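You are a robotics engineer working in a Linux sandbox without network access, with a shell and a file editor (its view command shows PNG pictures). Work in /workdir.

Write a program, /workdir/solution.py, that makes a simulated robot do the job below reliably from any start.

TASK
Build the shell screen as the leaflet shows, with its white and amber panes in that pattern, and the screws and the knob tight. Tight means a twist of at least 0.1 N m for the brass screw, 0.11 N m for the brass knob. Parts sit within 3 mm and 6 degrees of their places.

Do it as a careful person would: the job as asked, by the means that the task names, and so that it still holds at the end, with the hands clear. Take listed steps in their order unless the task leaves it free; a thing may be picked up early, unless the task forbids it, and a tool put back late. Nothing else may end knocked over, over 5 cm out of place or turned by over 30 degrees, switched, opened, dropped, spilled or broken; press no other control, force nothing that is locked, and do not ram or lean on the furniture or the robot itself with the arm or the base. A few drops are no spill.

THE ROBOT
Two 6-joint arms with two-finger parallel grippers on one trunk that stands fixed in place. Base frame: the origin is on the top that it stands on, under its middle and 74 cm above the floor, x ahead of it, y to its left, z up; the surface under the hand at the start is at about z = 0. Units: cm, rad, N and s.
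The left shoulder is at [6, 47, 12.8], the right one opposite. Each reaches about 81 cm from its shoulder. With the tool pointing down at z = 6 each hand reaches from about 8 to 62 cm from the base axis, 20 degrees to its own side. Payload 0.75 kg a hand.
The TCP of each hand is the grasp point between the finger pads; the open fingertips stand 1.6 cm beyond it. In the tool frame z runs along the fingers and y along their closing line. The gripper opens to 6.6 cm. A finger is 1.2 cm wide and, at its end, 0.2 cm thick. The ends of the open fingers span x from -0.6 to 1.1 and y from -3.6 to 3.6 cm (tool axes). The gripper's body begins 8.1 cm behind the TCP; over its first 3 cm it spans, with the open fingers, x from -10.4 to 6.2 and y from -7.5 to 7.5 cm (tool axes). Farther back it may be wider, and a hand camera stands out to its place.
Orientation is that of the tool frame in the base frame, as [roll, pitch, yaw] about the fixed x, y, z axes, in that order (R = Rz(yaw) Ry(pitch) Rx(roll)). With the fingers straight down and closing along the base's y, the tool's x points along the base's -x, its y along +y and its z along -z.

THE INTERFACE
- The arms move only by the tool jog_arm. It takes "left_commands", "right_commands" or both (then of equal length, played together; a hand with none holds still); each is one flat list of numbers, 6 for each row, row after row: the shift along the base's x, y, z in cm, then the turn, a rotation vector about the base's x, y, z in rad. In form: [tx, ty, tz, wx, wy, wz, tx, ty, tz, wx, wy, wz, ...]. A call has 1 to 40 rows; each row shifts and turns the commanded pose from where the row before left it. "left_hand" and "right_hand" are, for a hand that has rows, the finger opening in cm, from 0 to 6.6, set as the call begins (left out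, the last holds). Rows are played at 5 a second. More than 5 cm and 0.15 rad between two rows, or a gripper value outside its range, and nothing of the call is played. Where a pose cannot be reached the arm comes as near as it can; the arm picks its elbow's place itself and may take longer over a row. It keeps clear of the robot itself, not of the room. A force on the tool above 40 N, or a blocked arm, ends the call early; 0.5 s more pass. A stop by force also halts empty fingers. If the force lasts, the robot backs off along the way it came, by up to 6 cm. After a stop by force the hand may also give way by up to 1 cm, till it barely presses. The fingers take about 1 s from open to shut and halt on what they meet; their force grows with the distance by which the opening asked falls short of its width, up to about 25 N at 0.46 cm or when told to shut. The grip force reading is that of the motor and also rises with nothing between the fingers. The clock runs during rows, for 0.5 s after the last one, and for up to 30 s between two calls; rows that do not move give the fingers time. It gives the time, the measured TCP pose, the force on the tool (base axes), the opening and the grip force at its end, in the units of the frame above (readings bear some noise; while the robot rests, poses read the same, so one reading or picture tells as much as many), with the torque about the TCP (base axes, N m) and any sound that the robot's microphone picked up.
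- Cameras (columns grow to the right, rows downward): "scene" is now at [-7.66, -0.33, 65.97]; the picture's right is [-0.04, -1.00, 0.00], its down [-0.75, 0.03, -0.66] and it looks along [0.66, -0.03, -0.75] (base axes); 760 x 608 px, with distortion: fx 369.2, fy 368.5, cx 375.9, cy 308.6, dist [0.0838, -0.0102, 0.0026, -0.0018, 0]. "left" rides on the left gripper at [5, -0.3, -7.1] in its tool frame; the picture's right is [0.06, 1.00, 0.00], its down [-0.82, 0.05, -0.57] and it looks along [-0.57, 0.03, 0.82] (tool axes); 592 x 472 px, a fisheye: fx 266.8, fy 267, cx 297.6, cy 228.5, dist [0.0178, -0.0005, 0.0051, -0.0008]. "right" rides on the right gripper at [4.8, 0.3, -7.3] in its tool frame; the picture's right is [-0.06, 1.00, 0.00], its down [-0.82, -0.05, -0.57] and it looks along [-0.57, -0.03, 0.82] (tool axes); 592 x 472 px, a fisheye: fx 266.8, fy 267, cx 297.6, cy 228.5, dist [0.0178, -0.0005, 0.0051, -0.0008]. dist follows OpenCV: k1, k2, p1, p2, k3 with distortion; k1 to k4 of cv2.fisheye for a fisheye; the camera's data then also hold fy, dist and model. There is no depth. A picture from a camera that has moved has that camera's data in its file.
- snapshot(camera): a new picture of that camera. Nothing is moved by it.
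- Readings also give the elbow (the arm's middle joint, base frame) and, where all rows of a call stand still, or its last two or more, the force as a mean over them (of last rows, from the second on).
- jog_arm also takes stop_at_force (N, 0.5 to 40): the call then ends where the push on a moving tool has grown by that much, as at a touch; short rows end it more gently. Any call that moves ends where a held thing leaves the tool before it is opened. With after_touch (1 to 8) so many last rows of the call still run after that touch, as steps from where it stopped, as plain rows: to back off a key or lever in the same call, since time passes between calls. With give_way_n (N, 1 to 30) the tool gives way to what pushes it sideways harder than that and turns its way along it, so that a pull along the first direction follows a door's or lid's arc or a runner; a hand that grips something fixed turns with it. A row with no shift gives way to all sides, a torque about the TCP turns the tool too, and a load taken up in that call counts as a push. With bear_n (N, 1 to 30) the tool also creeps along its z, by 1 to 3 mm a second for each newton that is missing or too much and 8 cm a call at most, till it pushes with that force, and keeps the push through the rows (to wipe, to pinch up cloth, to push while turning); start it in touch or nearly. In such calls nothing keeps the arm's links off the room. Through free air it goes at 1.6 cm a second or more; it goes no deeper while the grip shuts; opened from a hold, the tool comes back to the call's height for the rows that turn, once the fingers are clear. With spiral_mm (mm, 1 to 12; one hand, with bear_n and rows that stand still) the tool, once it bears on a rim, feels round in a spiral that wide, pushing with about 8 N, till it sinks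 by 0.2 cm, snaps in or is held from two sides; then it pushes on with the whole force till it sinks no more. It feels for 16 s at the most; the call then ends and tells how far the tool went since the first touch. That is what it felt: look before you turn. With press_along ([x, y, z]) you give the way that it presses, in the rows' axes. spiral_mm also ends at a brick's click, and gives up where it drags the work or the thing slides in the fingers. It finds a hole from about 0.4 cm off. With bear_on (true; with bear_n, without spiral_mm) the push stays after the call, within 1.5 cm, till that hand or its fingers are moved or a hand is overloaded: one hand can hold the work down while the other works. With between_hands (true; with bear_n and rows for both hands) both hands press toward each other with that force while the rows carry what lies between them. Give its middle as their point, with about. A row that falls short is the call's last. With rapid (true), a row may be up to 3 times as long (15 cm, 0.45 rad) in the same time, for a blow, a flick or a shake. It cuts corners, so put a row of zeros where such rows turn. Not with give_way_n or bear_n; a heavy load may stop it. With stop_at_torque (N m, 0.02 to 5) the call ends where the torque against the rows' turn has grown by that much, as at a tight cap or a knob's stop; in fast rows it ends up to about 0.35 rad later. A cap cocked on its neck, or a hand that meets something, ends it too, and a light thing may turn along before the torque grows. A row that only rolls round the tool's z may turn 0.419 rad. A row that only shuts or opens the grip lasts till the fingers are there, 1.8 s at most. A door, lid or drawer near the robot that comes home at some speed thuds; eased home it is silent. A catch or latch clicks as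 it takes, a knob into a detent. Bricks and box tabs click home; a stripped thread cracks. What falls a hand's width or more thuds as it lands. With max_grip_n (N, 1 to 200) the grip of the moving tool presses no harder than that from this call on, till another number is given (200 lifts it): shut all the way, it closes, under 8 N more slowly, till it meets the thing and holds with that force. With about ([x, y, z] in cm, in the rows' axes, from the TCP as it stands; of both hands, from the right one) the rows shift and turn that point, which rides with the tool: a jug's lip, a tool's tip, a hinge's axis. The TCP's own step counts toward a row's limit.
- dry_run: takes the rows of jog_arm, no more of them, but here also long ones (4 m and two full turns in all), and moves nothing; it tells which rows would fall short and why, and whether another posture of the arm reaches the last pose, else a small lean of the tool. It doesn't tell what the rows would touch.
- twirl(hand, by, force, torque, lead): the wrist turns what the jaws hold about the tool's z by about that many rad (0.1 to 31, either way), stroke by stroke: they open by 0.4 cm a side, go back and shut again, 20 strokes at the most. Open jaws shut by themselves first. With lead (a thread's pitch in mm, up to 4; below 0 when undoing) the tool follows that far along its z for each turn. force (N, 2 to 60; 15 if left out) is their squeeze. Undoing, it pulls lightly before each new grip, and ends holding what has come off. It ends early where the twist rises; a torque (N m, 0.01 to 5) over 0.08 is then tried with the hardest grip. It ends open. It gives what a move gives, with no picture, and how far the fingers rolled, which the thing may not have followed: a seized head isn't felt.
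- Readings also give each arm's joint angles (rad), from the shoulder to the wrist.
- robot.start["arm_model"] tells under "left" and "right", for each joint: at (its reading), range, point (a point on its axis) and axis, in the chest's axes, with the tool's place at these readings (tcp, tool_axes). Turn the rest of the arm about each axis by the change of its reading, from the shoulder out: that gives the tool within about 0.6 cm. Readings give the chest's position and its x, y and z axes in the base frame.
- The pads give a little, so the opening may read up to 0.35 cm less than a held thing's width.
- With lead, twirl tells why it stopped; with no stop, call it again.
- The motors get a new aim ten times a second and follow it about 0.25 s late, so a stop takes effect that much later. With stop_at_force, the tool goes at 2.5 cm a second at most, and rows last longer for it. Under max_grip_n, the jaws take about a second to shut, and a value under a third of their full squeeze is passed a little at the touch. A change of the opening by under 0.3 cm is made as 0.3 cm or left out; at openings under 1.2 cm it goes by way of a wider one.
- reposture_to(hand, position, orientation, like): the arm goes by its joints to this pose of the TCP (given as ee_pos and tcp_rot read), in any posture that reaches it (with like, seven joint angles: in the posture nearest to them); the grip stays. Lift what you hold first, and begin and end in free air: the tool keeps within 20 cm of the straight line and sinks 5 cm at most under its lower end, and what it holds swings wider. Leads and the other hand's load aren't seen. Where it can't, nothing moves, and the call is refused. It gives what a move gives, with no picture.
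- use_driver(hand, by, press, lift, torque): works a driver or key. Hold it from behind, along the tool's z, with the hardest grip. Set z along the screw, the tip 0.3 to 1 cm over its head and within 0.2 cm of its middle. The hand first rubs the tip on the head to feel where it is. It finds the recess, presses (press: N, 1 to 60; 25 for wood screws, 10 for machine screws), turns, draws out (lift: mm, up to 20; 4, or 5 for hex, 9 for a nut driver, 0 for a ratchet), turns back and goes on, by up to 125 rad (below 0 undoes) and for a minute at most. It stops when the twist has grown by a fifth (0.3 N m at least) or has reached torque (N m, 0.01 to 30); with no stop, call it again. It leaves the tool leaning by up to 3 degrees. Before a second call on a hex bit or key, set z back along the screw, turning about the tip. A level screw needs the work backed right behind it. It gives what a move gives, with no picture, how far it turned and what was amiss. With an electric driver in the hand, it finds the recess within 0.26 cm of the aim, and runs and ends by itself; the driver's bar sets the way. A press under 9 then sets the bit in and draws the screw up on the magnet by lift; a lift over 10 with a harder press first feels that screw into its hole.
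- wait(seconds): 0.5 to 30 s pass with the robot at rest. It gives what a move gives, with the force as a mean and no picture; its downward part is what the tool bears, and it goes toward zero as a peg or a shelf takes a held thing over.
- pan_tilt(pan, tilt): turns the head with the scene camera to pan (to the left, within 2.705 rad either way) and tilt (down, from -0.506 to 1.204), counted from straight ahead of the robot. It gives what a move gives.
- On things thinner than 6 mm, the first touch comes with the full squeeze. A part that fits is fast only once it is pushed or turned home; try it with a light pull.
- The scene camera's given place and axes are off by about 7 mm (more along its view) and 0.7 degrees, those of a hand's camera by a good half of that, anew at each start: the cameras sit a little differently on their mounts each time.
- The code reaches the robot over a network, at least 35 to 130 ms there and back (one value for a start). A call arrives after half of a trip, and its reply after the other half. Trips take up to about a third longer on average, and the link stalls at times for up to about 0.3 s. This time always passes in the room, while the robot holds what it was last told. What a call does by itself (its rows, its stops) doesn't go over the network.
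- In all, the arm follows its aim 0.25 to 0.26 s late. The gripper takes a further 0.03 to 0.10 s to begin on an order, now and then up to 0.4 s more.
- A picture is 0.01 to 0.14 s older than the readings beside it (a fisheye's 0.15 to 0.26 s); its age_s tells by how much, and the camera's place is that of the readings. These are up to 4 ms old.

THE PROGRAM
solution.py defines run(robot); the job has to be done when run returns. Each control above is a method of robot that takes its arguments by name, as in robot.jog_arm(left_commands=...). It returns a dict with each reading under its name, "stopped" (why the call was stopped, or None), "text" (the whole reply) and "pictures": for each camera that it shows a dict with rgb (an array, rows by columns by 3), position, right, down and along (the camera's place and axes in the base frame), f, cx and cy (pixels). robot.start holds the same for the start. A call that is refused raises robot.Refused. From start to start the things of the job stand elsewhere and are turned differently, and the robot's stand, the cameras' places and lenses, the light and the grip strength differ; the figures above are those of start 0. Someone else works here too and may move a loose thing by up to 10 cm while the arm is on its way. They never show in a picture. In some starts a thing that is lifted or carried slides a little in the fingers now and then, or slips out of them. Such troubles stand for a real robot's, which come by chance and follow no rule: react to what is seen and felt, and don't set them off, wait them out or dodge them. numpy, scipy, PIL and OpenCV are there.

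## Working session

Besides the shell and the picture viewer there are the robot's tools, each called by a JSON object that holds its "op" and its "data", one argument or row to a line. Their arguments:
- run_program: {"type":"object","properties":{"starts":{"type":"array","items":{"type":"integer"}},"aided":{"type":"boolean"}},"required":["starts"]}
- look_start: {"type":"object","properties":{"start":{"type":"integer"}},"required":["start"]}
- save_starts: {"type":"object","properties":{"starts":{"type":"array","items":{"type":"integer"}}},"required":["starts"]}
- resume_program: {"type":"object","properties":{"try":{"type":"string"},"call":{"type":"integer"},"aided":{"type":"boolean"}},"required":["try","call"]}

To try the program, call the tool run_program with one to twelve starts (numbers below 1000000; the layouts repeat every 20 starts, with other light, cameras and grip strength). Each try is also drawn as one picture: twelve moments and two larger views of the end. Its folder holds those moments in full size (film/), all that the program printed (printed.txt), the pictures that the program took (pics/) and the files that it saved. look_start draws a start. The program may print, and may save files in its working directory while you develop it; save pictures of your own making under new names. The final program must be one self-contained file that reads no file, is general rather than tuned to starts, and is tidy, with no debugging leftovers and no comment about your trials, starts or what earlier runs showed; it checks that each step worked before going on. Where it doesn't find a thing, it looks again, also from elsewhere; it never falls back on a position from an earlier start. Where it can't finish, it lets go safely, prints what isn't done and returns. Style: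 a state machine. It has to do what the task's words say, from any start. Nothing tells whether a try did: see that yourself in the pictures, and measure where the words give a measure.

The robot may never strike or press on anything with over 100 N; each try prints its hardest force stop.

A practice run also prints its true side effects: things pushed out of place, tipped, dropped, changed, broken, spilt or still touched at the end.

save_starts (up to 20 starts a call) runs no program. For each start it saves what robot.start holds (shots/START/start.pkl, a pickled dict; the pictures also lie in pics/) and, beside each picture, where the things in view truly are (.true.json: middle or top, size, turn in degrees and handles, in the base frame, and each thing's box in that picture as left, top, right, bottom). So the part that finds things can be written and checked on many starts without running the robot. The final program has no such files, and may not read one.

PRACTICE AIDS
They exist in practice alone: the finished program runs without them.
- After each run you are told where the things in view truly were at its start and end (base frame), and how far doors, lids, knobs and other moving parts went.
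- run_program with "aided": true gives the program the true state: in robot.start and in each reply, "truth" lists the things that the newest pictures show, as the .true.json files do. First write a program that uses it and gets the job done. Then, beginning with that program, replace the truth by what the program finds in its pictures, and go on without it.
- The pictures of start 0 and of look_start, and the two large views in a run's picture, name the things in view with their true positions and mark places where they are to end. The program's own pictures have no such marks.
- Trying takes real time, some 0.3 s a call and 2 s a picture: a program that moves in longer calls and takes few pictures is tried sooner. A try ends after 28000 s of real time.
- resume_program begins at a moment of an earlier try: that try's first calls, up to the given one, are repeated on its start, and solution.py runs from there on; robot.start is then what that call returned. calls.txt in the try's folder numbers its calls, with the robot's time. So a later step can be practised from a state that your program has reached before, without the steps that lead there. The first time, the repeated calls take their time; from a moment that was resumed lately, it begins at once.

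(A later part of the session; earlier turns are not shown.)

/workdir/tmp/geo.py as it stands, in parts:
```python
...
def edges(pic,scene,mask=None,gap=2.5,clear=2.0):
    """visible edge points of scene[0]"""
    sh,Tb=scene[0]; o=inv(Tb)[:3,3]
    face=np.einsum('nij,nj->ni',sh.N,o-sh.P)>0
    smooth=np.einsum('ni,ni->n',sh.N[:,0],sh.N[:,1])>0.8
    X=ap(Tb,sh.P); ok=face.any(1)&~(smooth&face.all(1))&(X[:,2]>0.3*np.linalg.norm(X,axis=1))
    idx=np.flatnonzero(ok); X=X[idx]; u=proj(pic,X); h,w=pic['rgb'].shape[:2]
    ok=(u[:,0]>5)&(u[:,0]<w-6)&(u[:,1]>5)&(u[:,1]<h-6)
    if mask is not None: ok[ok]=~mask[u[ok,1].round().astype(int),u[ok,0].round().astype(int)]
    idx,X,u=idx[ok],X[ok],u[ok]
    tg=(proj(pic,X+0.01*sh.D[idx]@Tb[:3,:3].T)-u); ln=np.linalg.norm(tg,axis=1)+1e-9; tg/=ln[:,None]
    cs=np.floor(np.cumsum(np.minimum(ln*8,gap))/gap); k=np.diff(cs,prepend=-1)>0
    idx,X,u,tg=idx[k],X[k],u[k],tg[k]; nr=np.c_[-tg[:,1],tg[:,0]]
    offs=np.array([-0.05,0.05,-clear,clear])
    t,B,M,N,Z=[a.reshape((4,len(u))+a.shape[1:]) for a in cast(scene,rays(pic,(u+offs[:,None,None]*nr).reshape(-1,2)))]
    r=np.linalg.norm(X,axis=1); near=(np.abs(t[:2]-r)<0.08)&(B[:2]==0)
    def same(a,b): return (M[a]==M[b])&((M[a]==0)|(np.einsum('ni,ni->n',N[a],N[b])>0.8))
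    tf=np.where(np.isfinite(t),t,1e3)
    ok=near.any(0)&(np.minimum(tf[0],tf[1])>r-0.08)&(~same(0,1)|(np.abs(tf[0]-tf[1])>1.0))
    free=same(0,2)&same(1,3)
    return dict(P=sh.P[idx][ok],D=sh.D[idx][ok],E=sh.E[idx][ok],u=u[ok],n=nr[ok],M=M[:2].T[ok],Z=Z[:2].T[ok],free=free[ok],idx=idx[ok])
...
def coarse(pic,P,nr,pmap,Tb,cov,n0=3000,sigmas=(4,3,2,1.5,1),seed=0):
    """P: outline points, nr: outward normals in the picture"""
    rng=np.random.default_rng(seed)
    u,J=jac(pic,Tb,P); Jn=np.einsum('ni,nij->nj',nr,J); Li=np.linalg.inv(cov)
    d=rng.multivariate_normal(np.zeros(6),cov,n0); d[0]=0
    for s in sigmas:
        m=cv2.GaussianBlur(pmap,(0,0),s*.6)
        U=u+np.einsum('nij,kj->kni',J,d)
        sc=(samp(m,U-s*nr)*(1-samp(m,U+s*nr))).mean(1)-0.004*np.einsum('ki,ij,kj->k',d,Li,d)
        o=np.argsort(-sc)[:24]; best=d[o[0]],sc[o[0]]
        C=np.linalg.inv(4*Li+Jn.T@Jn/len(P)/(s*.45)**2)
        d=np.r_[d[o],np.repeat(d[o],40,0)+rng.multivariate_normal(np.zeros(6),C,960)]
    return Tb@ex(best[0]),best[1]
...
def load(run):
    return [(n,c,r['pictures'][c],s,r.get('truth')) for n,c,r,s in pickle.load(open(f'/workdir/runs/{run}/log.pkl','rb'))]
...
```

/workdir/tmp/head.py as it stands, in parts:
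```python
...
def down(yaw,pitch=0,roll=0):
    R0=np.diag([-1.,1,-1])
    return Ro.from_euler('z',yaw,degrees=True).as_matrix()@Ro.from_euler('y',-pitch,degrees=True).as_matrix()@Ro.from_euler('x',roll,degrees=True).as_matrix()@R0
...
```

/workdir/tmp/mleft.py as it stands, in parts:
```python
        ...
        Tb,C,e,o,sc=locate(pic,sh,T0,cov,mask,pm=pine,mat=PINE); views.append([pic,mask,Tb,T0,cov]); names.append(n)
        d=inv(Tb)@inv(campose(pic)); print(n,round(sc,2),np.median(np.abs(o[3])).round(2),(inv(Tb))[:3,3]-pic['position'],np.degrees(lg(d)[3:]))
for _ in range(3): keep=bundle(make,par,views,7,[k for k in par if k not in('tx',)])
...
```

View /workdir/tmp/a.png

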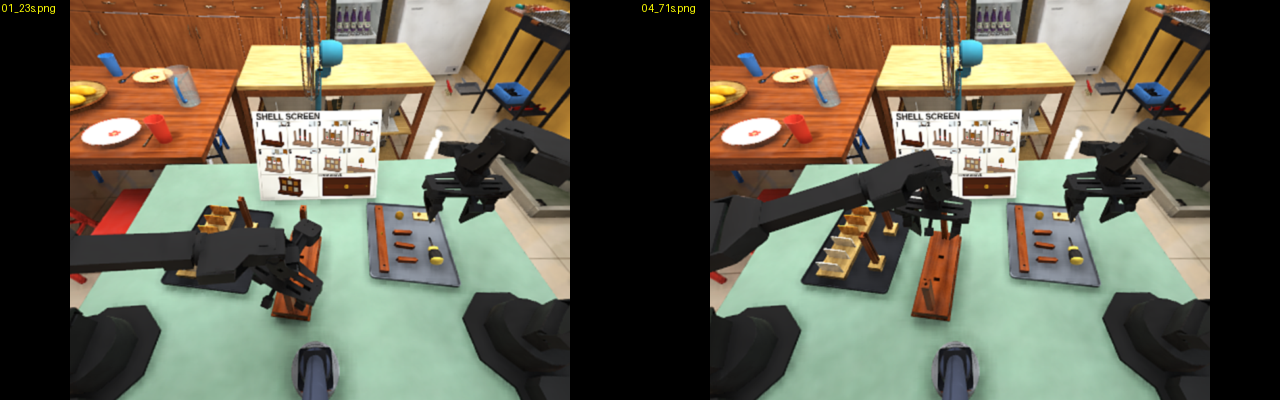

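```bash
mkdir -p /workdir/src; cd /workdir/src; cat > a_base.py <<'E'
"""Builds the shell screen: posts, lower panes, cross bars, upper panes, rail, screws, knob.

The head camera finds each thing roughly. The hand cameras then fit its edges to a model, both
where it lies and in the fingers. Sightings of the frame keep the arms calibrated. A state machine
(class Job) takes the parts through the leaflet's order and checks each step.

Units are cm and rad. A pose is a 4 x 4 matrix, in the base frame unless said otherwise.
"""
import itertools
from collections import namedtuple
from dataclasses import dataclass, field

import cv2
import numpy as np
from scipy.linalg import block_diag
from scipy.spatial import ConvexHull
from scipy.spatial.transform import Rotation


class Trouble(Exception):
    """A step did not work out."""


# ---------------------------------------------------------------------------------------------
# Rigid motions
# ---------------------------------------------------------------------------------------------

def twist(six):
    """The pose for a shift and a rotation vector."""
    matrix = np.eye(4)
    matrix[:3, 3] = six[:3]
    matrix[:3, :3] = Rotation.from_rotvec(six[3:]).as_matrix()
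    return matrix


def untwist(matrix):
    return np.r_[matrix[:3, 3], Rotation.from_matrix(matrix[:3, :3]).as_rotvec()]


def pose(x=0.0, y=0.0, z=0.0, yaw=0.0):
    return twist([x, y, z, 0, 0, yaw])


def inverse(matrix):
    return np.linalg.inv(matrix)


def carry(matrix, points):
    return np.asarray(points) @ matrix[:3, :3].T + matrix[:3, 3]


def adjoint(matrix):
    """Maps a small twist in a pose's own axes to the same motion in its parent's axes."""
    turn = matrix[:3, :3]
    return np.block([[turn, np.cross(matrix[:3, 3], turn.T).T], [np.zeros((3, 3)), turn]])


def gap(goal, start):
    """The shift and the turn, in base axes, that lead from one pose to another."""
    turn = Rotation.from_matrix(goal[:3, :3] @ start[:3, :3].T)
    return np.r_[goal[:3, 3] - start[:3, 3], turn.as_rotvec()]


def heading(matrix):
    return np.arctan2(matrix[1, 0], matrix[0, 0])


def wrap(angle):
    return (angle + np.pi) % (2 * np.pi) - np.pi


def direction(angle):
    return np.array([np.cos(angle), np.sin(angle)])


def spread(*sigmas):
    return np.diag(np.square(sigmas))


def raised(matrix, height):
    return pose(z=height) @ matrix


HALF_TURN = pose(yaw=np.pi)
DOWNWARD = twist([0, 0, 0, 0, np.pi, 0])


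def hand(x=0.0, y=0.0, z=0.0, yaw=0.0, tilt=0.0):
    """A tool pose with the fingers down. The camera looks towards yaw; tilt swings them that way."""
    return pose(x, y, z, yaw) @ twist([0, 0, 0, 0, -tilt, 0]) @ DOWNWARD


# ---------------------------------------------------------------------------------------------
# Models of the things, as convex pieces. The origin is under the middle, x runs lengthwise.
# ---------------------------------------------------------------------------------------------

NOTHING, WOOD, HOLE, BRASS, WHITE, AMBER, PINE, FINGER = range(8)

TRAY_FLOOR = 0.4
BASE_TOP = 2.91
POST_TOP = 16.8
POST_LENGTH = 15.7
TENON = 1.81
BAY = 6.74
END_POST = 10.4
SCREW_HOLE = 10.58
PANE_SIZE = 6.0
BAR_HEIGHT = 1.55
RAIL_HEIGHT = 1.68
STUD_TOP = 2.85
SHANK = 1.56


def box(x0, x1, y0, y1, z0, z1, material=WOOD):
    return np.array(list(itertools.product((x0, x1), (y0, y1), (z0, z1))), float), material


def slab(half_x, half_y, z0, z1, material=WOOD):
    return box(-half_x, half_x, -half_y, half_y, z0, z1, material)


def rod(x, profile, material):
    """An upright round piece; the profile lists radius and height."""
    angles = np.arange(20) * np.pi / 10
    return np.array([(x + r * np.cos(a), r * np.sin(a), z) for r, z in profile for a in angles]), material


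def cheeks(x0, x1, z0, z1):
    """The two walls of a groove with its flared mouth."""
    outline = ((0.8, z0), (0.16, z0), (0.16, z1 - 1.0), (0.54, z1), (0.8, z1))
    return [(np.array([(x, side * y, z) for x in (x0, x1) for y, z in outline]), WOOD) for side in (1, -1)]


def moved(pieces, matrix):
    return [(carry(matrix, corners), material) for corners, material in pieces]


def both_ends(pieces):
    return pieces + moved(pieces, HALF_TURN)


def pane(material):
    outline = ((2.8, 0.0), (3.0, 0.2), (3.0, 5.8), (2.8, 6.0))
    return [(np.array([(s * x, y, z) for s in (1, -1) for y in (-0.125, 0.125) for x, z in outline]), material)]


FRAME = [slab(12.14, 4.4, 0.79, BASE_TOP), slab(12.5, 5.0, 0.22, 0.79)] + both_ends(
    [box(9.82, 11.41, -0.8, 0.8, BASE_TOP, POST_TOP), *cheeks(9.36, 9.82, BASE_TOP, POST_TOP),
     box(2.89, 3.85, -0.82, 0.82, BASE_TOP - 0.01, BASE_TOP + 0.002, HOLE),
     rod(SCREW_HOLE, [(0.315, POST_TOP - 0.01), (0.315, POST_TOP + 0.002)], HOLE)])
POST = [slab(0.3, 0.8, TENON, POST_LENGTH), slab(0.44, 0.76, 0.1, TENON)] + both_ends(
    cheeks(0.3, 0.74, TENON, POST_LENGTH))
BAR = [slab(2.5, 0.575, 0, BAR_HEIGHT)] + both_ends([box(2.5, 2.98, -0.125, 0.125, 0, BAR_HEIGHT)])
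RAIL = [slab(12.05, 1.256, 0, RAIL_HEIGHT), rod(0, [(0.28, RAIL_HEIGHT), (0.28, STUD_TOP)], BRASS)] + both_ends(
    [rod(SCREW_HOLE, [(0.34, RAIL_HEIGHT - 0.01), (0.34, RAIL_HEIGHT + 0.002)], HOLE)])
SCREW = [rod(0, [(0.3, 0), (0.3, SHANK)], BRASS), rod(0, [(0.54, SHANK), (0.54, 1.93), (0.4, 2.03)], BRASS)]
KNOB = [rod(0, [(1.28, 0), (1.28, 1.5), (0.3, 2.6)], BRASS)]
HOLDER = [slab(1.81, 2.01, 0, 1.93, PINE)]
RACK = [slab(3.925, 11.6, 0, 1.53, PINE)]
BLOCK = [slab(3.31, 1.42, 0, 0.88, PINE)]

# One finger in the tool frame, y counted from its pad: its outline as the hand camera sees it,
# and hulls of all that it hides.
FINGER_OUTLINE = np.array([(1.66, 1.84, -2.47), (1.19, 0.79, -0.07), (0.89, 0.02, 1.53),
                           (-0.11, -0.01, 1.45), (-2.1, 0.55, -3.95)])
FINGER_HULLS = [np.r_[FINGER_OUTLINE, [(-2.35, 0.65, -5.0), (1.9, 2.4, -4.5)]],
                np.array([(1.85 + 0.85 * np.cos(a), y, -5.05 + 0.85 * np.sin(a))
                          for a in np.arange(12) * np.pi / 6 for y in (0.75, 3.1)]
                         + list(itertools.product((-1.9, 2.2), (0.77, 3.1), (-5.7, -7.5))))]
FINGERTIP = 1.55


class Shape:
    """Convex pieces with points strewn along their edges. Cover hides edges but offers none."""

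    SPACING = 0.08

    def __init__(self, pieces, cover=()):
        self.pieces = pieces
        self.solids = []
        for corners, material in [*pieces, *cover]:
            planes = ConvexHull(corners).equations
            self.solids.append((planes[np.unique(planes.round(5), axis=0, return_index=True)[1]], material))
        strewn = [edge for corners, _ in pieces for edge in self._edges(corners)]
        self.points, self.tangents, self.faces = map(np.concatenate, zip(*strewn))

    def _edges(self, corners):
        hull = ConvexHull(corners)
        normals = hull.equations[:, :3]
        for i, neighbours in enumerate(hull.neighbors):
            for j in neighbours[neighbours > i]:
                a, b = corners[np.intersect1d(hull.simplices[i], hull.simplices[j])]
                length = np.linalg.norm(b - a)
                if normals[i] @ normals[j] < 0.9999 and length > 0.05:
                    count = max(1, round(length / self.SPACING))
                    yield (a + np.outer((np.arange(count) + 0.5) / count, b - a),
                           np.tile((b - a) / length, (count, 1)), np.tile(normals[[i, j]], (count, 1, 1)))


def cast(origin, rays, bodies):
    """What each ray meets first among bodies (shape, pose): distance, material and normal."""
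    count = len(rays)
    distance, materials, normals = np.full(count, 1e3), np.full(count, NOTHING), np.zeros((count, 3))
    for shape, place in bodies:
        start, ways = carry(inverse(place), origin), rays @ place[:3, :3]
        for planes, material in shape.solids:
            slope = ways @ planes[:, :3].T
            slope[np.abs(slope) < 1e-9] = 1e-9
            crossing = -(planes[:, :3] @ start + planes[:, 3]) / slope
            entries = np.where(slope < 0, crossing, -np.inf)
            entry = entries.max(1)
            hit = (entry > 0) & (entry < np.where(slope > 0, crossing, np.inf).min(1)) & (entry < distance - 1e-6)
            distance[hit], materials[hit] = entry[hit], material
            normals[hit] = planes[entries[hit].argmax(1), :3] @ place[:3, :3].T
    return distance, materials, normals


E
cat > b_vision.py <<'E'
# ---------------------------------------------------------------------------------------------
# Vision
# ---------------------------------------------------------------------------------------------

TABLE_COLOUR = np.array([150, 183, 153], np.float32)

Outline = namedtuple("Outline", "points tangents normals materials upness free")
Fit = namedtuple("Fit", "pose covariance score")
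Footprint = namedtuple("Footprint", "length width height material")


def above(value, threshold, softness):
    return 0.5 + 0.5 * np.tanh((value - threshold) / (2 * softness))


def likeness(rgb, material):
    """How much colours look like a material, from 0 to 1."""
    r, g, b = np.moveaxis(rgb, -1, 0)
    red, yellow = (r - g) / (r + g + 16), (g - b) / (g + b + 16)
    if material == WOOD:
        return above(red, 0.19, 0.035)
    if material == PINE:
        return above(red, 0.015, 0.012) * above(0.19, red, 0.02) * above(yellow, 0.12, 0.03) * above(g, 55, 10)
    if material == BRASS:
        return above(yellow, 0.27, 0.04) * above(0.26, red, 0.03)
    if material == AMBER:
        return above(yellow, 0.33, 0.04) * above(0.32, red, 0.03)
    if material == WHITE:
        return above(0.16, yellow, 0.025) * above(red, -0.04, 0.015) * above(g, 85, 12)
    if material == FINGER:
        return above(75, rgb.max(-1), 10) * above(0.25, np.abs(red), 0.04)
    return np.ones_like(r)


def sample(image, pixels):
    """An image's values at fractional pixels."""
    flat = pixels.reshape(-1, 2).astype(np.float32)
    rows = np.r_[flat, np.zeros((-len(flat) % 1024, 2), np.float32)].reshape(-1, 1024, 2)
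    values = cv2.remap(image, rows, None, cv2.INTER_LINEAR, borderMode=cv2.BORDER_REPLICATE)
    return values.reshape((-1,) + image.shape[2:])[:len(flat)].reshape(pixels.shape[:-1] + image.shape[2:])


def camera_pose(picture):
    matrix = pose(*picture["position"])
    matrix[:3, :3] = Rotation.from_matrix(np.c_[picture["right"], picture["down"], picture["along"]]).as_matrix()
    return matrix


class View:
    """A picture, balanced on the table's colour, with its lens and its camera's pose."""

    IMAGE_CIRCLE = 292

    def __init__(self, picture, camera):
        self.camera = camera
        self.fisheye = picture["model"] == "fisheye"
        self.focal = np.array([picture["f"], picture["fy"]])
        self.centre = np.array([picture["cx"], picture["cy"]])
        self.distortion = np.array(picture["dist"], float)
        self.rgb = picture["rgb"].astype(np.float32)
        r, g, b = np.moveaxis(self.rgb, -1, 0)
        table = (g > 1.06 * r) & (g < 1.7 * r) & (g > b) & (g > 70)
        if table.mean() > 0.005:
            self.rgb *= TABLE_COLOUR / np.median(self.rgb[table], 0)
        self.hidden = np.pad(np.zeros(np.subtract(r.shape, 12), np.uint8), 6, constant_values=1)
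        if self.fisheye:
            rows, columns = np.indices(r.shape)
            self.hidden[np.hypot(columns - self.centre[0], rows - self.centre[1]) > self.IMAGE_CIRCLE] = 1

    def _bend(self, x, y):
        """The lens's distortion of ideal image coordinates."""
        k, r2 = self.distortion, x * x + y * y
        if self.fisheye:
            scale = 1 + r2 * (k[0] + r2 * (k[1] + r2 * (k[2] + r2 * k[3])))
            return np.stack([x * scale, y * scale], -1)
        scale = 1 + r2 * (k[0] + r2 * (k[1] + r2 * k[4]))
        return np.stack([x * scale + 2 * k[2] * x * y + k[3] * (r2 + 2 * x * x),
                         y * scale + 2 * k[3] * x * y + k[2] * (r2 + 2 * y * y)], -1)

    def project(self, points):
        x, y, z = np.moveaxis(carry(inverse(self.camera), points), -1, 0)
        radius = np.hypot(x, y) + 1e-9
        scale = (np.minimum(np.arctan2(radius, z), 1.6) / radius if self.fisheye
                 else 1 / np.maximum(z, radius / 2))
        return self.centre + self.focal * self._bend(x * scale, y * scale)

    def rays(self, pixels):
        wanted = (pixels - self.centre) / self.focal
        ideal = wanted.copy()
        for _ in range(10):
            ideal += wanted - self._bend(ideal[..., 0], ideal[..., 1])
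        radius = np.linalg.norm(ideal, axis=-1, keepdims=True) + 1e-9
        angle = radius if self.fisheye else np.arctan(radius)
        return np.concatenate([ideal / radius * np.sin(angle), np.cos(angle)], -1) @ self.camera[:3, :3].T

    def hide(self, corners, margin=3):
        """Leaves out what lies behind a convex body."""
        shares = np.linspace(0, 1, 6)[:, None, None, None]
        pixels = self.project((corners[:, None] * shares + corners * (1 - shares)).reshape(-1, 3))
        hull = cv2.convexHull(pixels.round().astype(np.int32))
        cv2.fillConvexPoly(self.hidden, hull, 1)
        cv2.polylines(self.hidden, [hull], True, 1, 2 * margin + 1)

    def shows(self, pixels):
        return sample(self.hidden, pixels) == 0

    def across(self, place, points, tangents):
        """Where edge points appear, and the normals of their edges there."""
        pixels = self.project(carry(place, points))
        along = self.project(carry(place, points + 0.01 * tangents)) - pixels
        return pixels, along[:, ::-1] * [-1, 1] / (np.linalg.norm(along, axis=1, keepdims=True) + 1e-12)

    def sensitivity(self, place, points, normals):
        """How far edge points move across their edges for each part of a twist of the pose."""
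        points_here = carry(place, points)
        pixels = self.project(points_here)
        shift = np.stack([((self.project(points_here + 1e-3 * axis) - pixels) * normals).sum(1) / 1e-3
                          for axis in place[:3, :3].T], -1)
        return np.c_[shift, np.cross(points, shift)]


def outline(view, shape, place, others=(), spacing=2.5):
    """The edge points of a shape that a view shows, with what lies on their two sides."""
    eye = view.camera[:3, 3]
    facing = np.einsum("nij,nj->ni", shape.faces, carry(inverse(place), eye) - shape.points) > 0
    smooth = (shape.faces[:, 0] * shape.faces[:, 1]).sum(1) > 0.8
    pixels, normals = view.across(place, shape.points, shape.tangents)
    index = np.flatnonzero(facing.any(1) & ~(smooth & facing.all(1)))
    steps = np.minimum(np.linalg.norm(np.diff(pixels[index], axis=0, prepend=0), axis=1), spacing)
    index = index[(np.diff(np.cumsum(steps) // spacing, prepend=-1) > 0)]
    index = index[view.shows(pixels[index])]
    probes = pixels[index] + np.array([-0.05, 0.05, -2, 2])[:, None, None] * normals[index]
    depth, materials, faces = (np.reshape(a, (4, len(index)) + a.shape[1:])
                               for a in cast(eye, view.rays(probes.reshape(-1, 2)), [(shape, place), *others]))

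    def alike(a, b):
        return (materials[a] == materials[b]) & ((materials[a] == NOTHING) | ((faces[a] * faces[b]).sum(1) > 0.8))

    beyond = depth[:2] - np.linalg.norm(carry(place, shape.points[index]) - eye, axis=1)
    keep = (np.abs(beyond.min(0)) < 0.08) & (~alike(0, 1) | (beyond.max(0) > 1.0))
    return Outline(shape.points[index][keep], shape.tangents[index][keep], normals[index][keep],
                   materials[:2].T[keep], faces[:2, :, 2].T[keep], (alike(0, 2) & alike(1, 3))[keep])


def silhouettes(view, edges, materials):
    """For each material: its likeness map, the edge points that bound it, and their outward normals."""
    for material in materials:
        inside = edges.materials == material
        bounds = inside.sum(1) == 1
        if bounds.any():
            outward = edges.normals[bounds] * np.where(inside[bounds, :1], 1, -1)
            yield likeness(view.rgb, material), edges.points[bounds], outward


def align_colours(view, groups, guess, covariance):
    """The pose, among random ones about a guess, whose silhouettes suit the colours best."""
    random = np.random.default_rng(0)
    count = sum(len(points) for _, points, _ in groups)
    slopes = np.concatenate([view.sensitivity(guess, points, outward) for _, points, outward in groups])
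    prior = np.linalg.inv(covariance)
    tries = np.r_[np.zeros((1, 6)), random.multivariate_normal(np.zeros(6), covariance, 2000)]
    for blur in (5, 3, 2, 1.3):
        turns = Rotation.from_rotvec(tries[:, 3:]).as_matrix().transpose(0, 2, 1)
        scores = -0.004 * np.einsum("ki,ij,kj->k", tries, prior, tries)
        for image, points, outward in groups:
            soft = cv2.GaussianBlur(image, (0, 0), 0.6 * blur)
            pixels = view.project(carry(guess, points @ turns + tries[:, None, :3]))
            inside, outside = sample(soft, pixels - blur * outward), sample(soft, pixels + blur * outward)
            scores += (inside * (1 - outside)).sum(1) / count
        best = tries[np.argsort(-scores)[:24]]
        scatter = np.linalg.inv(4 * prior + slopes.T @ slopes / count / (0.45 * blur) ** 2)
        tries = np.r_[best, np.repeat(best, 30, 0) + random.multivariate_normal(np.zeros(6), scatter, 720)]
    return guess @ twist(best[0])


def measure_edges(view, edges, place, reach):
    """The picture's edge nearest to each model edge: its pixel, its normal and its quality."""
    pixels, normals = view.across(place, edges.points, edges.tangents)
    offsets = np.arange(-reach - 2, reach + 2.01, 0.5)
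    line = pixels[:, None] + offsets[:, None] * normals[:, None]
    colours = np.mean([sample(view.rgb, line + k * normals[:, None, ::-1] * [1, -1]) for k in (-1, 0, 1)], 0)
    sides, offsets = (colours[:, :-8], colours[:, 8:]), offsets[4:-4]
    contrast = np.linalg.norm(colours[:, 6:-2] - colours[:, 2:-6], axis=2)
    quality = contrast / (contrast + 20)
    for side in (0, 1):
        for material in set(edges.materials[:, side]) - {NOTHING, HOLE}:
            here = edges.materials[:, side] == material
            quality[here] *= 0.15 + 0.85 * likeness(sides[side][here], material)
            here &= edges.materials[:, 1 - side] == NOTHING
            quality[here] *= 1 - 0.7 * likeness(sides[1 - side][here], material)
    light = np.where(edges.materials == HOLE, -2, edges.upness)
    shaded = (edges.materials[:, 0] == edges.materials[:, 1]) | (edges.materials == HOLE).any(1)
    brighter = (shaded * (light[:, 1] - light[:, 0]))[:, None]
    quality *= (np.abs(brighter) < 0.5) | ((sides[1] - sides[0]).sum(2) * brighter > 0)
    peaks = quality[:, 1:-1] * (contrast[:, 1:-1] >= contrast[:, :-2]) * (contrast[:, 1:-1] > contrast[:, 2:])
    best = (peaks * np.exp(-(offsets[1:-1] / reach) ** 2)).argmax(1)
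    rows = np.arange(len(best))
    left, middle, right = (contrast[rows, best + k] for k in range(3))
    found = offsets[best + 1] + 0.25 * np.clip((left - right) / np.minimum(left - 2 * middle + right, -1e-6), -1, 1)
    return pixels + found[:, None] * normals, normals, peaks[rows, best]


def align_edges(view, edges, place, guess, covariance):
    """Refines a pose until its edges lie on the picture's. The score is the share that does."""
    prior = np.linalg.inv(covariance)
    for reach in (4, 3, 2):
        targets, normals, quality = measure_edges(view, edges, place, reach)
        for _ in range(4):
            slopes = view.sensitivity(place, edges.points, normals)
            misses = ((targets - view.project(carry(place, edges.points))) * normals).sum(1)
            weights = quality * np.where(edges.free, 1, 0.3) / (1 + (misses / (0.3 * reach)) ** 2)
            information = prior + slopes.T @ (slopes * weights[:, None])
            pull = slopes.T @ (weights * misses) - prior @ untwist(inverse(guess) @ place)
            place = place @ twist(np.linalg.solve(information, pull))
    telling = np.where(edges.materials[:, 0] != edges.materials[:, 1], 1, 0.2)
    score = np.average((np.abs(misses) < 1) * np.minimum(quality / 0.3, 1), weights=telling)
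    return Fit(place, np.linalg.inv(information), score)


def fit(view, shape, guess, covariance, others=()):
    """Fits a shape to a view. The covariance is that of a twist in the guess's own axes."""
    materials = {material for _, material in shape.pieces} - {HOLE}
    groups = list(silhouettes(view, outline(view, shape, guess, others, spacing=5), materials))
    if sum(len(points) for _, points, _ in groups) < 5:
        return Fit(guess, covariance, 0.0)
    place = align_colours(view, groups, guess, covariance)
    edges = outline(view, shape, place, others)
    if len(edges.points) < 10:
        return Fit(guess, covariance, 0.0)
    return align_edges(view, edges, place, guess, covariance)


def search(view, footprint, floor, area, count):
    """Poses in an area (x0, x1, y0, y1) where a low block may stand, the likeliest first."""
    cell = 0.25
    length, width, height, material = footprint
    x, y = np.meshgrid(np.arange(area[0], area[1], cell), np.arange(area[2], area[3], cell))
    pixels = view.project(np.stack([x, y, np.full_like(x, floor + 0.6 * height)], -1))
    plan = sample(likeness(view.rgb, material), pixels) * view.shows(pixels)
    margin = 0.3 + 0.45 * height
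    radius = np.ceil((np.hypot(length, width) / 2 + margin + 1.5) / cell)
    kx, ky = np.meshgrid(*[np.arange(-radius, radius + 1) * cell] * 2)
    yaws, scores = np.radians(np.arange(-90, 90, 4)), []
    for yaw in yaws:
        outside = np.maximum(np.abs(kx * np.cos(yaw) + ky * np.sin(yaw)) - length / 2,
                             np.abs(ky * np.cos(yaw) - kx * np.sin(yaw)) - width / 2)
        body, ring = above(0, outside, 0.1), above(outside, margin, 0.1) * above(margin + 0.8, outside, 0.1)
        scores.append(cv2.filter2D(plan, -1, body / body.sum() - 1.5 * ring / ring.sum()))
    best, turns = np.max(scores, 0), yaws[np.argmax(scores, 0)]
    found = []
    while len(found) < count and best.max() > 0.15:
        peak = np.unravel_index(best.argmax(), best.shape)
        found.append(pose(x[peak], y[peak], floor, turns[peak]))
        best[np.hypot(x - x[peak], y - y[peak]) < max(length, width) / 2 + 0.5] = 0
    return found


E
cat > t_search.py <<'E'
import pickle,json,time,sys
exec(open('a_base.py').read()+open('b_vision.py').read())
np.set_printoptions(precision=2,suppress=True,linewidth=200)
slots=[pose(0,4*(i-2.5)) for i in range(6)]
K={'screen frame':(Footprint(24.5,9.2,2.9,WOOD),0,Shape(FRAME),(10,50,-20,20),1),
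'top rail':(Footprint(24.1,2.5,1.7,WOOD),.4,Shape(RAIL),(10,52,-50,-8),1),
'cross bar':(Footprint(5.4,1.4,1.55,WOOD),.4,Shape(BAR),(10,52,-50,-8),3),
'brass knob':(Footprint(2.4,2.4,2.0,BRASS),.4,Shape(KNOB),(10,52,-50,-8),1),
'brass screw':(Footprint(6.6,2.8,.9,PINE),.4,Shape(BLOCK+both_ends(moved(SCREW,pose(1.745)))),(10,52,-50,-8),1),
'grooved post':(Footprint(3.7,4,1.9,PINE),.4,Shape(HOLDER+moved(POST,pose(z=.08))),(10,52,8,50),2),
'pane':(Footprint(7.85,23.2,1.5,PINE),.4,Shape(RACK,[p for s in slots for p in moved(pane(HOLE),s)]),(10,52,8,50),1)}
for n,(fp,z,sh,area,cnt) in K.items():
  if len(sys.argv)>1 and n not in sys.argv[1:]: continue
  print(n); t0=time.time()
  for k in range(20):
    s=pickle.load(open(f'../shots/{k}/start.pkl','rb')); tr=json.load(open(f'../shots/{k}/pics/000_scene.true.json'))['things']
    p=s['pictures']['scene']; v=View(p,camera_pose(p))
    X=np.array([t['centre'][:2] for t in tr if n in t['name']])
    if n in('pane','brass screw'): X=X.mean(0,keepdims=True)
    o=[]
    for c in search(v,fp,z,area,cnt+2):
        f=fit(v,sh,c,spread(.4,.4,.3,.012,.012,.06 if fp.length<10 else .03))
        d=np.linalg.norm(X-f.pose[:2,3],axis=1).min(); o.append(f'{d:5.1f}/{f.score:.2f}')
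    print(k,*o,end=' | ' if k%4<3 else '\n')
  print(time.time()-t0)
E
python3 t_search.py
```

```text
screen frame
0   1.2/0.88  13.5/0.37  11.3/0.28 | 1   1.5/0.81  14.9/0.19  22.7/0.12 | 2   0.7/0.84  20.0/0.15  15.3/0.20 | 3   0.7/0.88  13.5/0.24  12.7/0.15
4   0.2/0.87  12.9/0.26  12.9/0.18 | 5   1.5/0.89  20.2/0.21  13.5/0.41 | 6   1.3/0.85  11.5/0.20  13.8/0.22 | 7   1.0/0.78  11.5/0.24  12.4/0.26
8   1.0/0.82  19.4/0.12  13.4/0.25 | 9   0.5/0.77  26.8/0.14  14.8/0.20 | 10   0.4/0.85  12.3/0.34  12.3/0.30 | 11   1.6/0.79  14.2/0.21  11.9/0.14
12   1.3/0.79  12.3/0.21  14.0/0.16 | 13   1.3/0.83  11.9/0.28  13.8/0.35 | 14   1.4/0.89  13.9/0.26  21.8/0.15 | 15   1.2/0.82  13.2/0.26  12.2/0.19
16   0.7/0.85  12.5/0.21  13.0/0.25 | 17   0.2/0.83  12.7/0.32  12.2/0.27 | 18   0.6/0.86  12.9/0.28  12.7/0.23 | 19   0.2/0.79  12.7/0.31  12.8/0.26
5.9794840812683105
top rail
0   0.8/0.88  15.2/0.25  11.7/0.35 | 1   1.2/0.89  14.5/0.29  11.3/0.30 | 2   0.6/0.90  12.8/0.40  11.5/0.39 | 3   0.6/0.96  11.9/0.36  13.3/0.40
4   0.2/0.93  26.6/0.34  12.1/0.41 | 5   1.4/0.89  13.6/0.48  12.1/0.34 | 6   1.1/0.95  25.0/0.32  13.1/0.36 | 7   0.9/0.98  12.4/0.40  25.4/0.30
8   0.9/0.97  21.4/0.28  12.6/0.37 | 9   0.4/0.92  12.2/0.33  13.0/0.39 | 10   0.5/0.84  13.1/0.39  12.0/0.38 | 11   1.5/0.90  14.4/0.37  10.9/0.37
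12   1.0/0.91  24.4/0.29  19.0/0.32 | 13   1.5/0.95  15.5/0.56  21.2/0.33 | 14   1.9/0.87  15.4/0.29  10.2/0.35 | 15   1.5/0.95  25.6/0.36  12.2/0.40
16   1.1/0.92  11.5/0.40  14.8/0.38 | 17   0.5/0.86  14.1/0.58  15.7/0.26 | 18   0.5/0.90  12.0/0.38  15.6/0.22 | 19   0.3/0.93  14.7/0.36  15.0/0.38
5.000479221343994
cross bar
0   0.7/0.91   0.7/0.92   0.7/0.92   6.0/0.51  10.7/0.51 | 1   1.2/0.90   1.1/0.91   1.3/0.86   7.2/0.47  11.1/0.53 | 2   0.6/0.88   0.5/0.94   0.6/0.92   6.9/0.51  10.0/0.54 | 3   0.6/0.91   0.6/0.93   0.6/0.90  15.6/0.60   6.5/0.62
4   0.3/0.92   0.3/0.91   0.4/0.91  23.8/0.43  10.4/0.59 | 5   1.3/0.90   1.4/0.85   1.4/0.89   6.0/0.44   9.5/0.51 | 6   0.9/0.92   1.0/0.91   0.9/0.89  10.8/0.57   7.2/0.54 | 7   1.1/0.89   1.0/0.88   0.9/0.89   7.2/0.53  11.0/0.54
8   0.9/0.89   1.0/0.94   1.0/0.89   7.3/0.52  11.2/0.56 | 9   0.4/0.84   0.4/0.88   0.3/0.86  16.5/0.61  10.7/0.50 | 10   0.7/0.91   0.7/0.91   0.7/0.91  10.5/0.56   6.0/0.52 | 11   1.3/0.90   1.4/0.89   1.5/0.84  11.7/0.49   7.3/0.55
12   1.0/0.87   0.9/0.85   1.0/0.88  25.1/0.44   6.7/0.43 | 13   1.4/0.84   1.3/0.88   1.5/0.91  11.5/0.60   6.2/0.64 | 14   2.0/0.94   1.8/0.89   1.8/0.89   7.1/0.52  11.8/0.44 | 15   1.7/0.88   1.7/0.89   1.7/0.91   9.8/0.58   5.1/0.55
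16   1.4/0.94   1.4/0.93   1.5/0.93   9.9/0.56   6.5/0.50 | 17   0.7/0.90   0.6/0.90   0.7/0.90   6.9/0.52  10.4/0.56 | 18   0.5/0.92   0.5/0.93   0.6/0.96   6.8/0.59   9.5/0.44 | 19   0.7/0.91   0.6/0.89   0.6/0.87   7.1/0.56  10.6/0.54
3.486886501312256
brass knob
0   0.7/0.92  17.3/0.46   6.5/0.41 | 1  17.3/0.60   1.1/0.73   5.6/0.34 | 2  17.3/0.57   0.3/0.96  14.2/0.36 | 3   0.6/0.90  17.2/0.52  13.8/0.22
4   0.3/0.94  18.1/0.50  14.4/0.22 | 5   1.4/0.91  17.9/0.56  14.2/0.27 | 6   1.2/0.81  18.4/0.50  14.9/0.27 | 7   1.3/0.92  17.8/0.48  14.7/0.36
8   1.1/0.79  17.9/0.41  14.0/0.19 | 9   0.3/0.92  17.5/0.58  14.3/0.21 | 10  18.6/0.65   0.7/0.92  14.9/0.21 | 11   1.4/0.89  16.6/0.54  13.0/0.19
12  18.6/0.75   1.1/0.90  15.0/0.16 | 13   1.2/0.90  16.2/0.58  13.5/0.39 | 14  16.2/0.50   1.9/0.89  13.0/0.36 | 15  19.4/0.34   1.6/0.82  16.2/0.32
16   1.4/0.94  18.3/0.52  14.8/0.30 | 17  17.3/0.62   0.7/0.86   6.3/0.79 | 18  17.8/0.64   0.5/0.85  14.8/0.44 | 19   0.5/0.89  17.9/0.62   6.9/0.52
2.7023820877075195
brass screw
0   0.6/0.87  13.8/0.36   7.9/0.27 | 1   1.0/0.84  13.8/0.42   8.9/0.31 | 2   0.5/0.89  13.8/0.39   7.7/0.34 | 3   0.7/0.90  13.9/0.34  18.1/0.24
4   0.2/0.88  15.1/0.42   8.0/0.29 | 5   1.5/0.91  14.0/0.38   6.6/0.17 | 6   1.2/0.87  15.0/0.38   8.6/0.21 | 7   1.4/0.81  14.9/0.40   9.3/0.22
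8   1.1/0.89  15.1/0.24   9.1/0.11 | 9   0.4/0.87  14.2/0.37   8.1/0.28 | 10   0.9/0.91  14.6/0.44   7.1/0.22 | 11   1.5/0.59  13.2/0.36   8.3/0.15
12   0.9/0.83  15.0/0.39  19.0/0.29 | 13   1.5/0.84  13.4/0.41   8.3/0.26 | 14   2.1/0.84  12.5/0.46  16.1/0.20 | 15   1.8/0.85  15.4/0.32   6.1/0.24
16   1.9/0.81  14.2/0.42   6.9/0.14 | 17   0.9/0.82  14.2/0.46  17.7/0.22 | 18   0.5/0.89  14.4/0.42  18.5/0.31 | 19   0.9/0.91  14.3/0.33   7.5/0.29
3.9984278678894043
grooved post
0   0.9/0.69   1.1/0.85   9.4/0.24   8.4/0.31 | 1   1.9/0.56   1.8/0.70  11.2/0.17  10.5/0.31 | 2   0.6/0.63   0.7/0.59   8.9/0.27   8.4/0.35 | 3   0.4/0.67   0.3/0.67  10.1/0.22   9.4/0.22
4   1.1/0.63   0.7/0.64   8.5/0.22   8.5/0.20 | 5   1.7/0.70   1.5/0.60   8.4/0.19   8.1/0.24 | 6   1.6/0.59   1.6/0.60  10.0/0.18  10.2/0.23 | 7   1.3/0.86   1.1/0.69   9.8/0.24  10.3/0.37
8   1.1/0.60   1.1/0.63   9.9/0.15  10.7/0.30 | 9   0.3/0.72   0.2/0.56   9.7/0.19   8.9/0.22 | 10   0.6/0.62   0.6/0.68  10.0/0.24   9.6/0.36 | 11   1.4/0.51   1.5/0.59  10.6/0.19  10.9/0.26
12   2.3/0.61   1.7/0.55   7.4/0.14   7.9/0.24 | 13   0.7/0.75   0.9/0.81   8.5/0.21   7.7/0.24 | 14   1.6/0.57   1.4/0.59  10.5/0.21  10.1/0.26 | 15   0.7/0.53   0.6/0.73   8.6/0.25   8.1/0.32
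16   0.3/0.80   0.5/0.78   8.5/0.17  13.0/0.32 | 17   0.4/0.68   0.2/0.72   9.0/0.24   9.4/0.31 | 18   0.8/0.64   0.7/0.70   8.7/0.25   8.1/0.21 | 19   0.7/0.54   0.7/0.63   9.1/0.24   8.8/0.42
5.327346086502075
pane
0   1.7/0.80  11.2/0.35  13.1/0.20 | 1   2.5/0.87  10.5/0.34  11.3/0.23 | 2   1.0/0.63  12.0/0.38 | 3   1.1/0.63  11.8/0.32
4   0.7/0.78  13.4/0.35 | 5   2.1/0.59  11.2/0.22 | 6   1.7/0.93  13.1/0.36  11.7/0.23 | 7   1.1/0.94  13.3/0.36  12.5/0.10
8   1.2/0.92  12.6/0.38  11.7/0.25 | 9   0.8/0.58  12.1/0.21  18.6/0.09 | 10   0.7/0.86  12.2/0.41  13.1/0.19 | 11   1.8/0.89  10.4/0.37  11.6/0.13
12   1.8/0.50  14.8/0.16 | 13   1.0/0.67  12.5/0.28 | 14   1.9/0.78  10.7/0.37  12.2/0.23 | 15   0.6/0.88  12.6/0.37  12.7/0.15
16   0.5/0.92  12.4/0.38  13.5/0.25 | 17   0.3/0.81  12.4/0.38 | 18   0.7/0.97  12.3/0.36 | 19   0.5/0.79  13.3/0.32
4.0556981563568115
```

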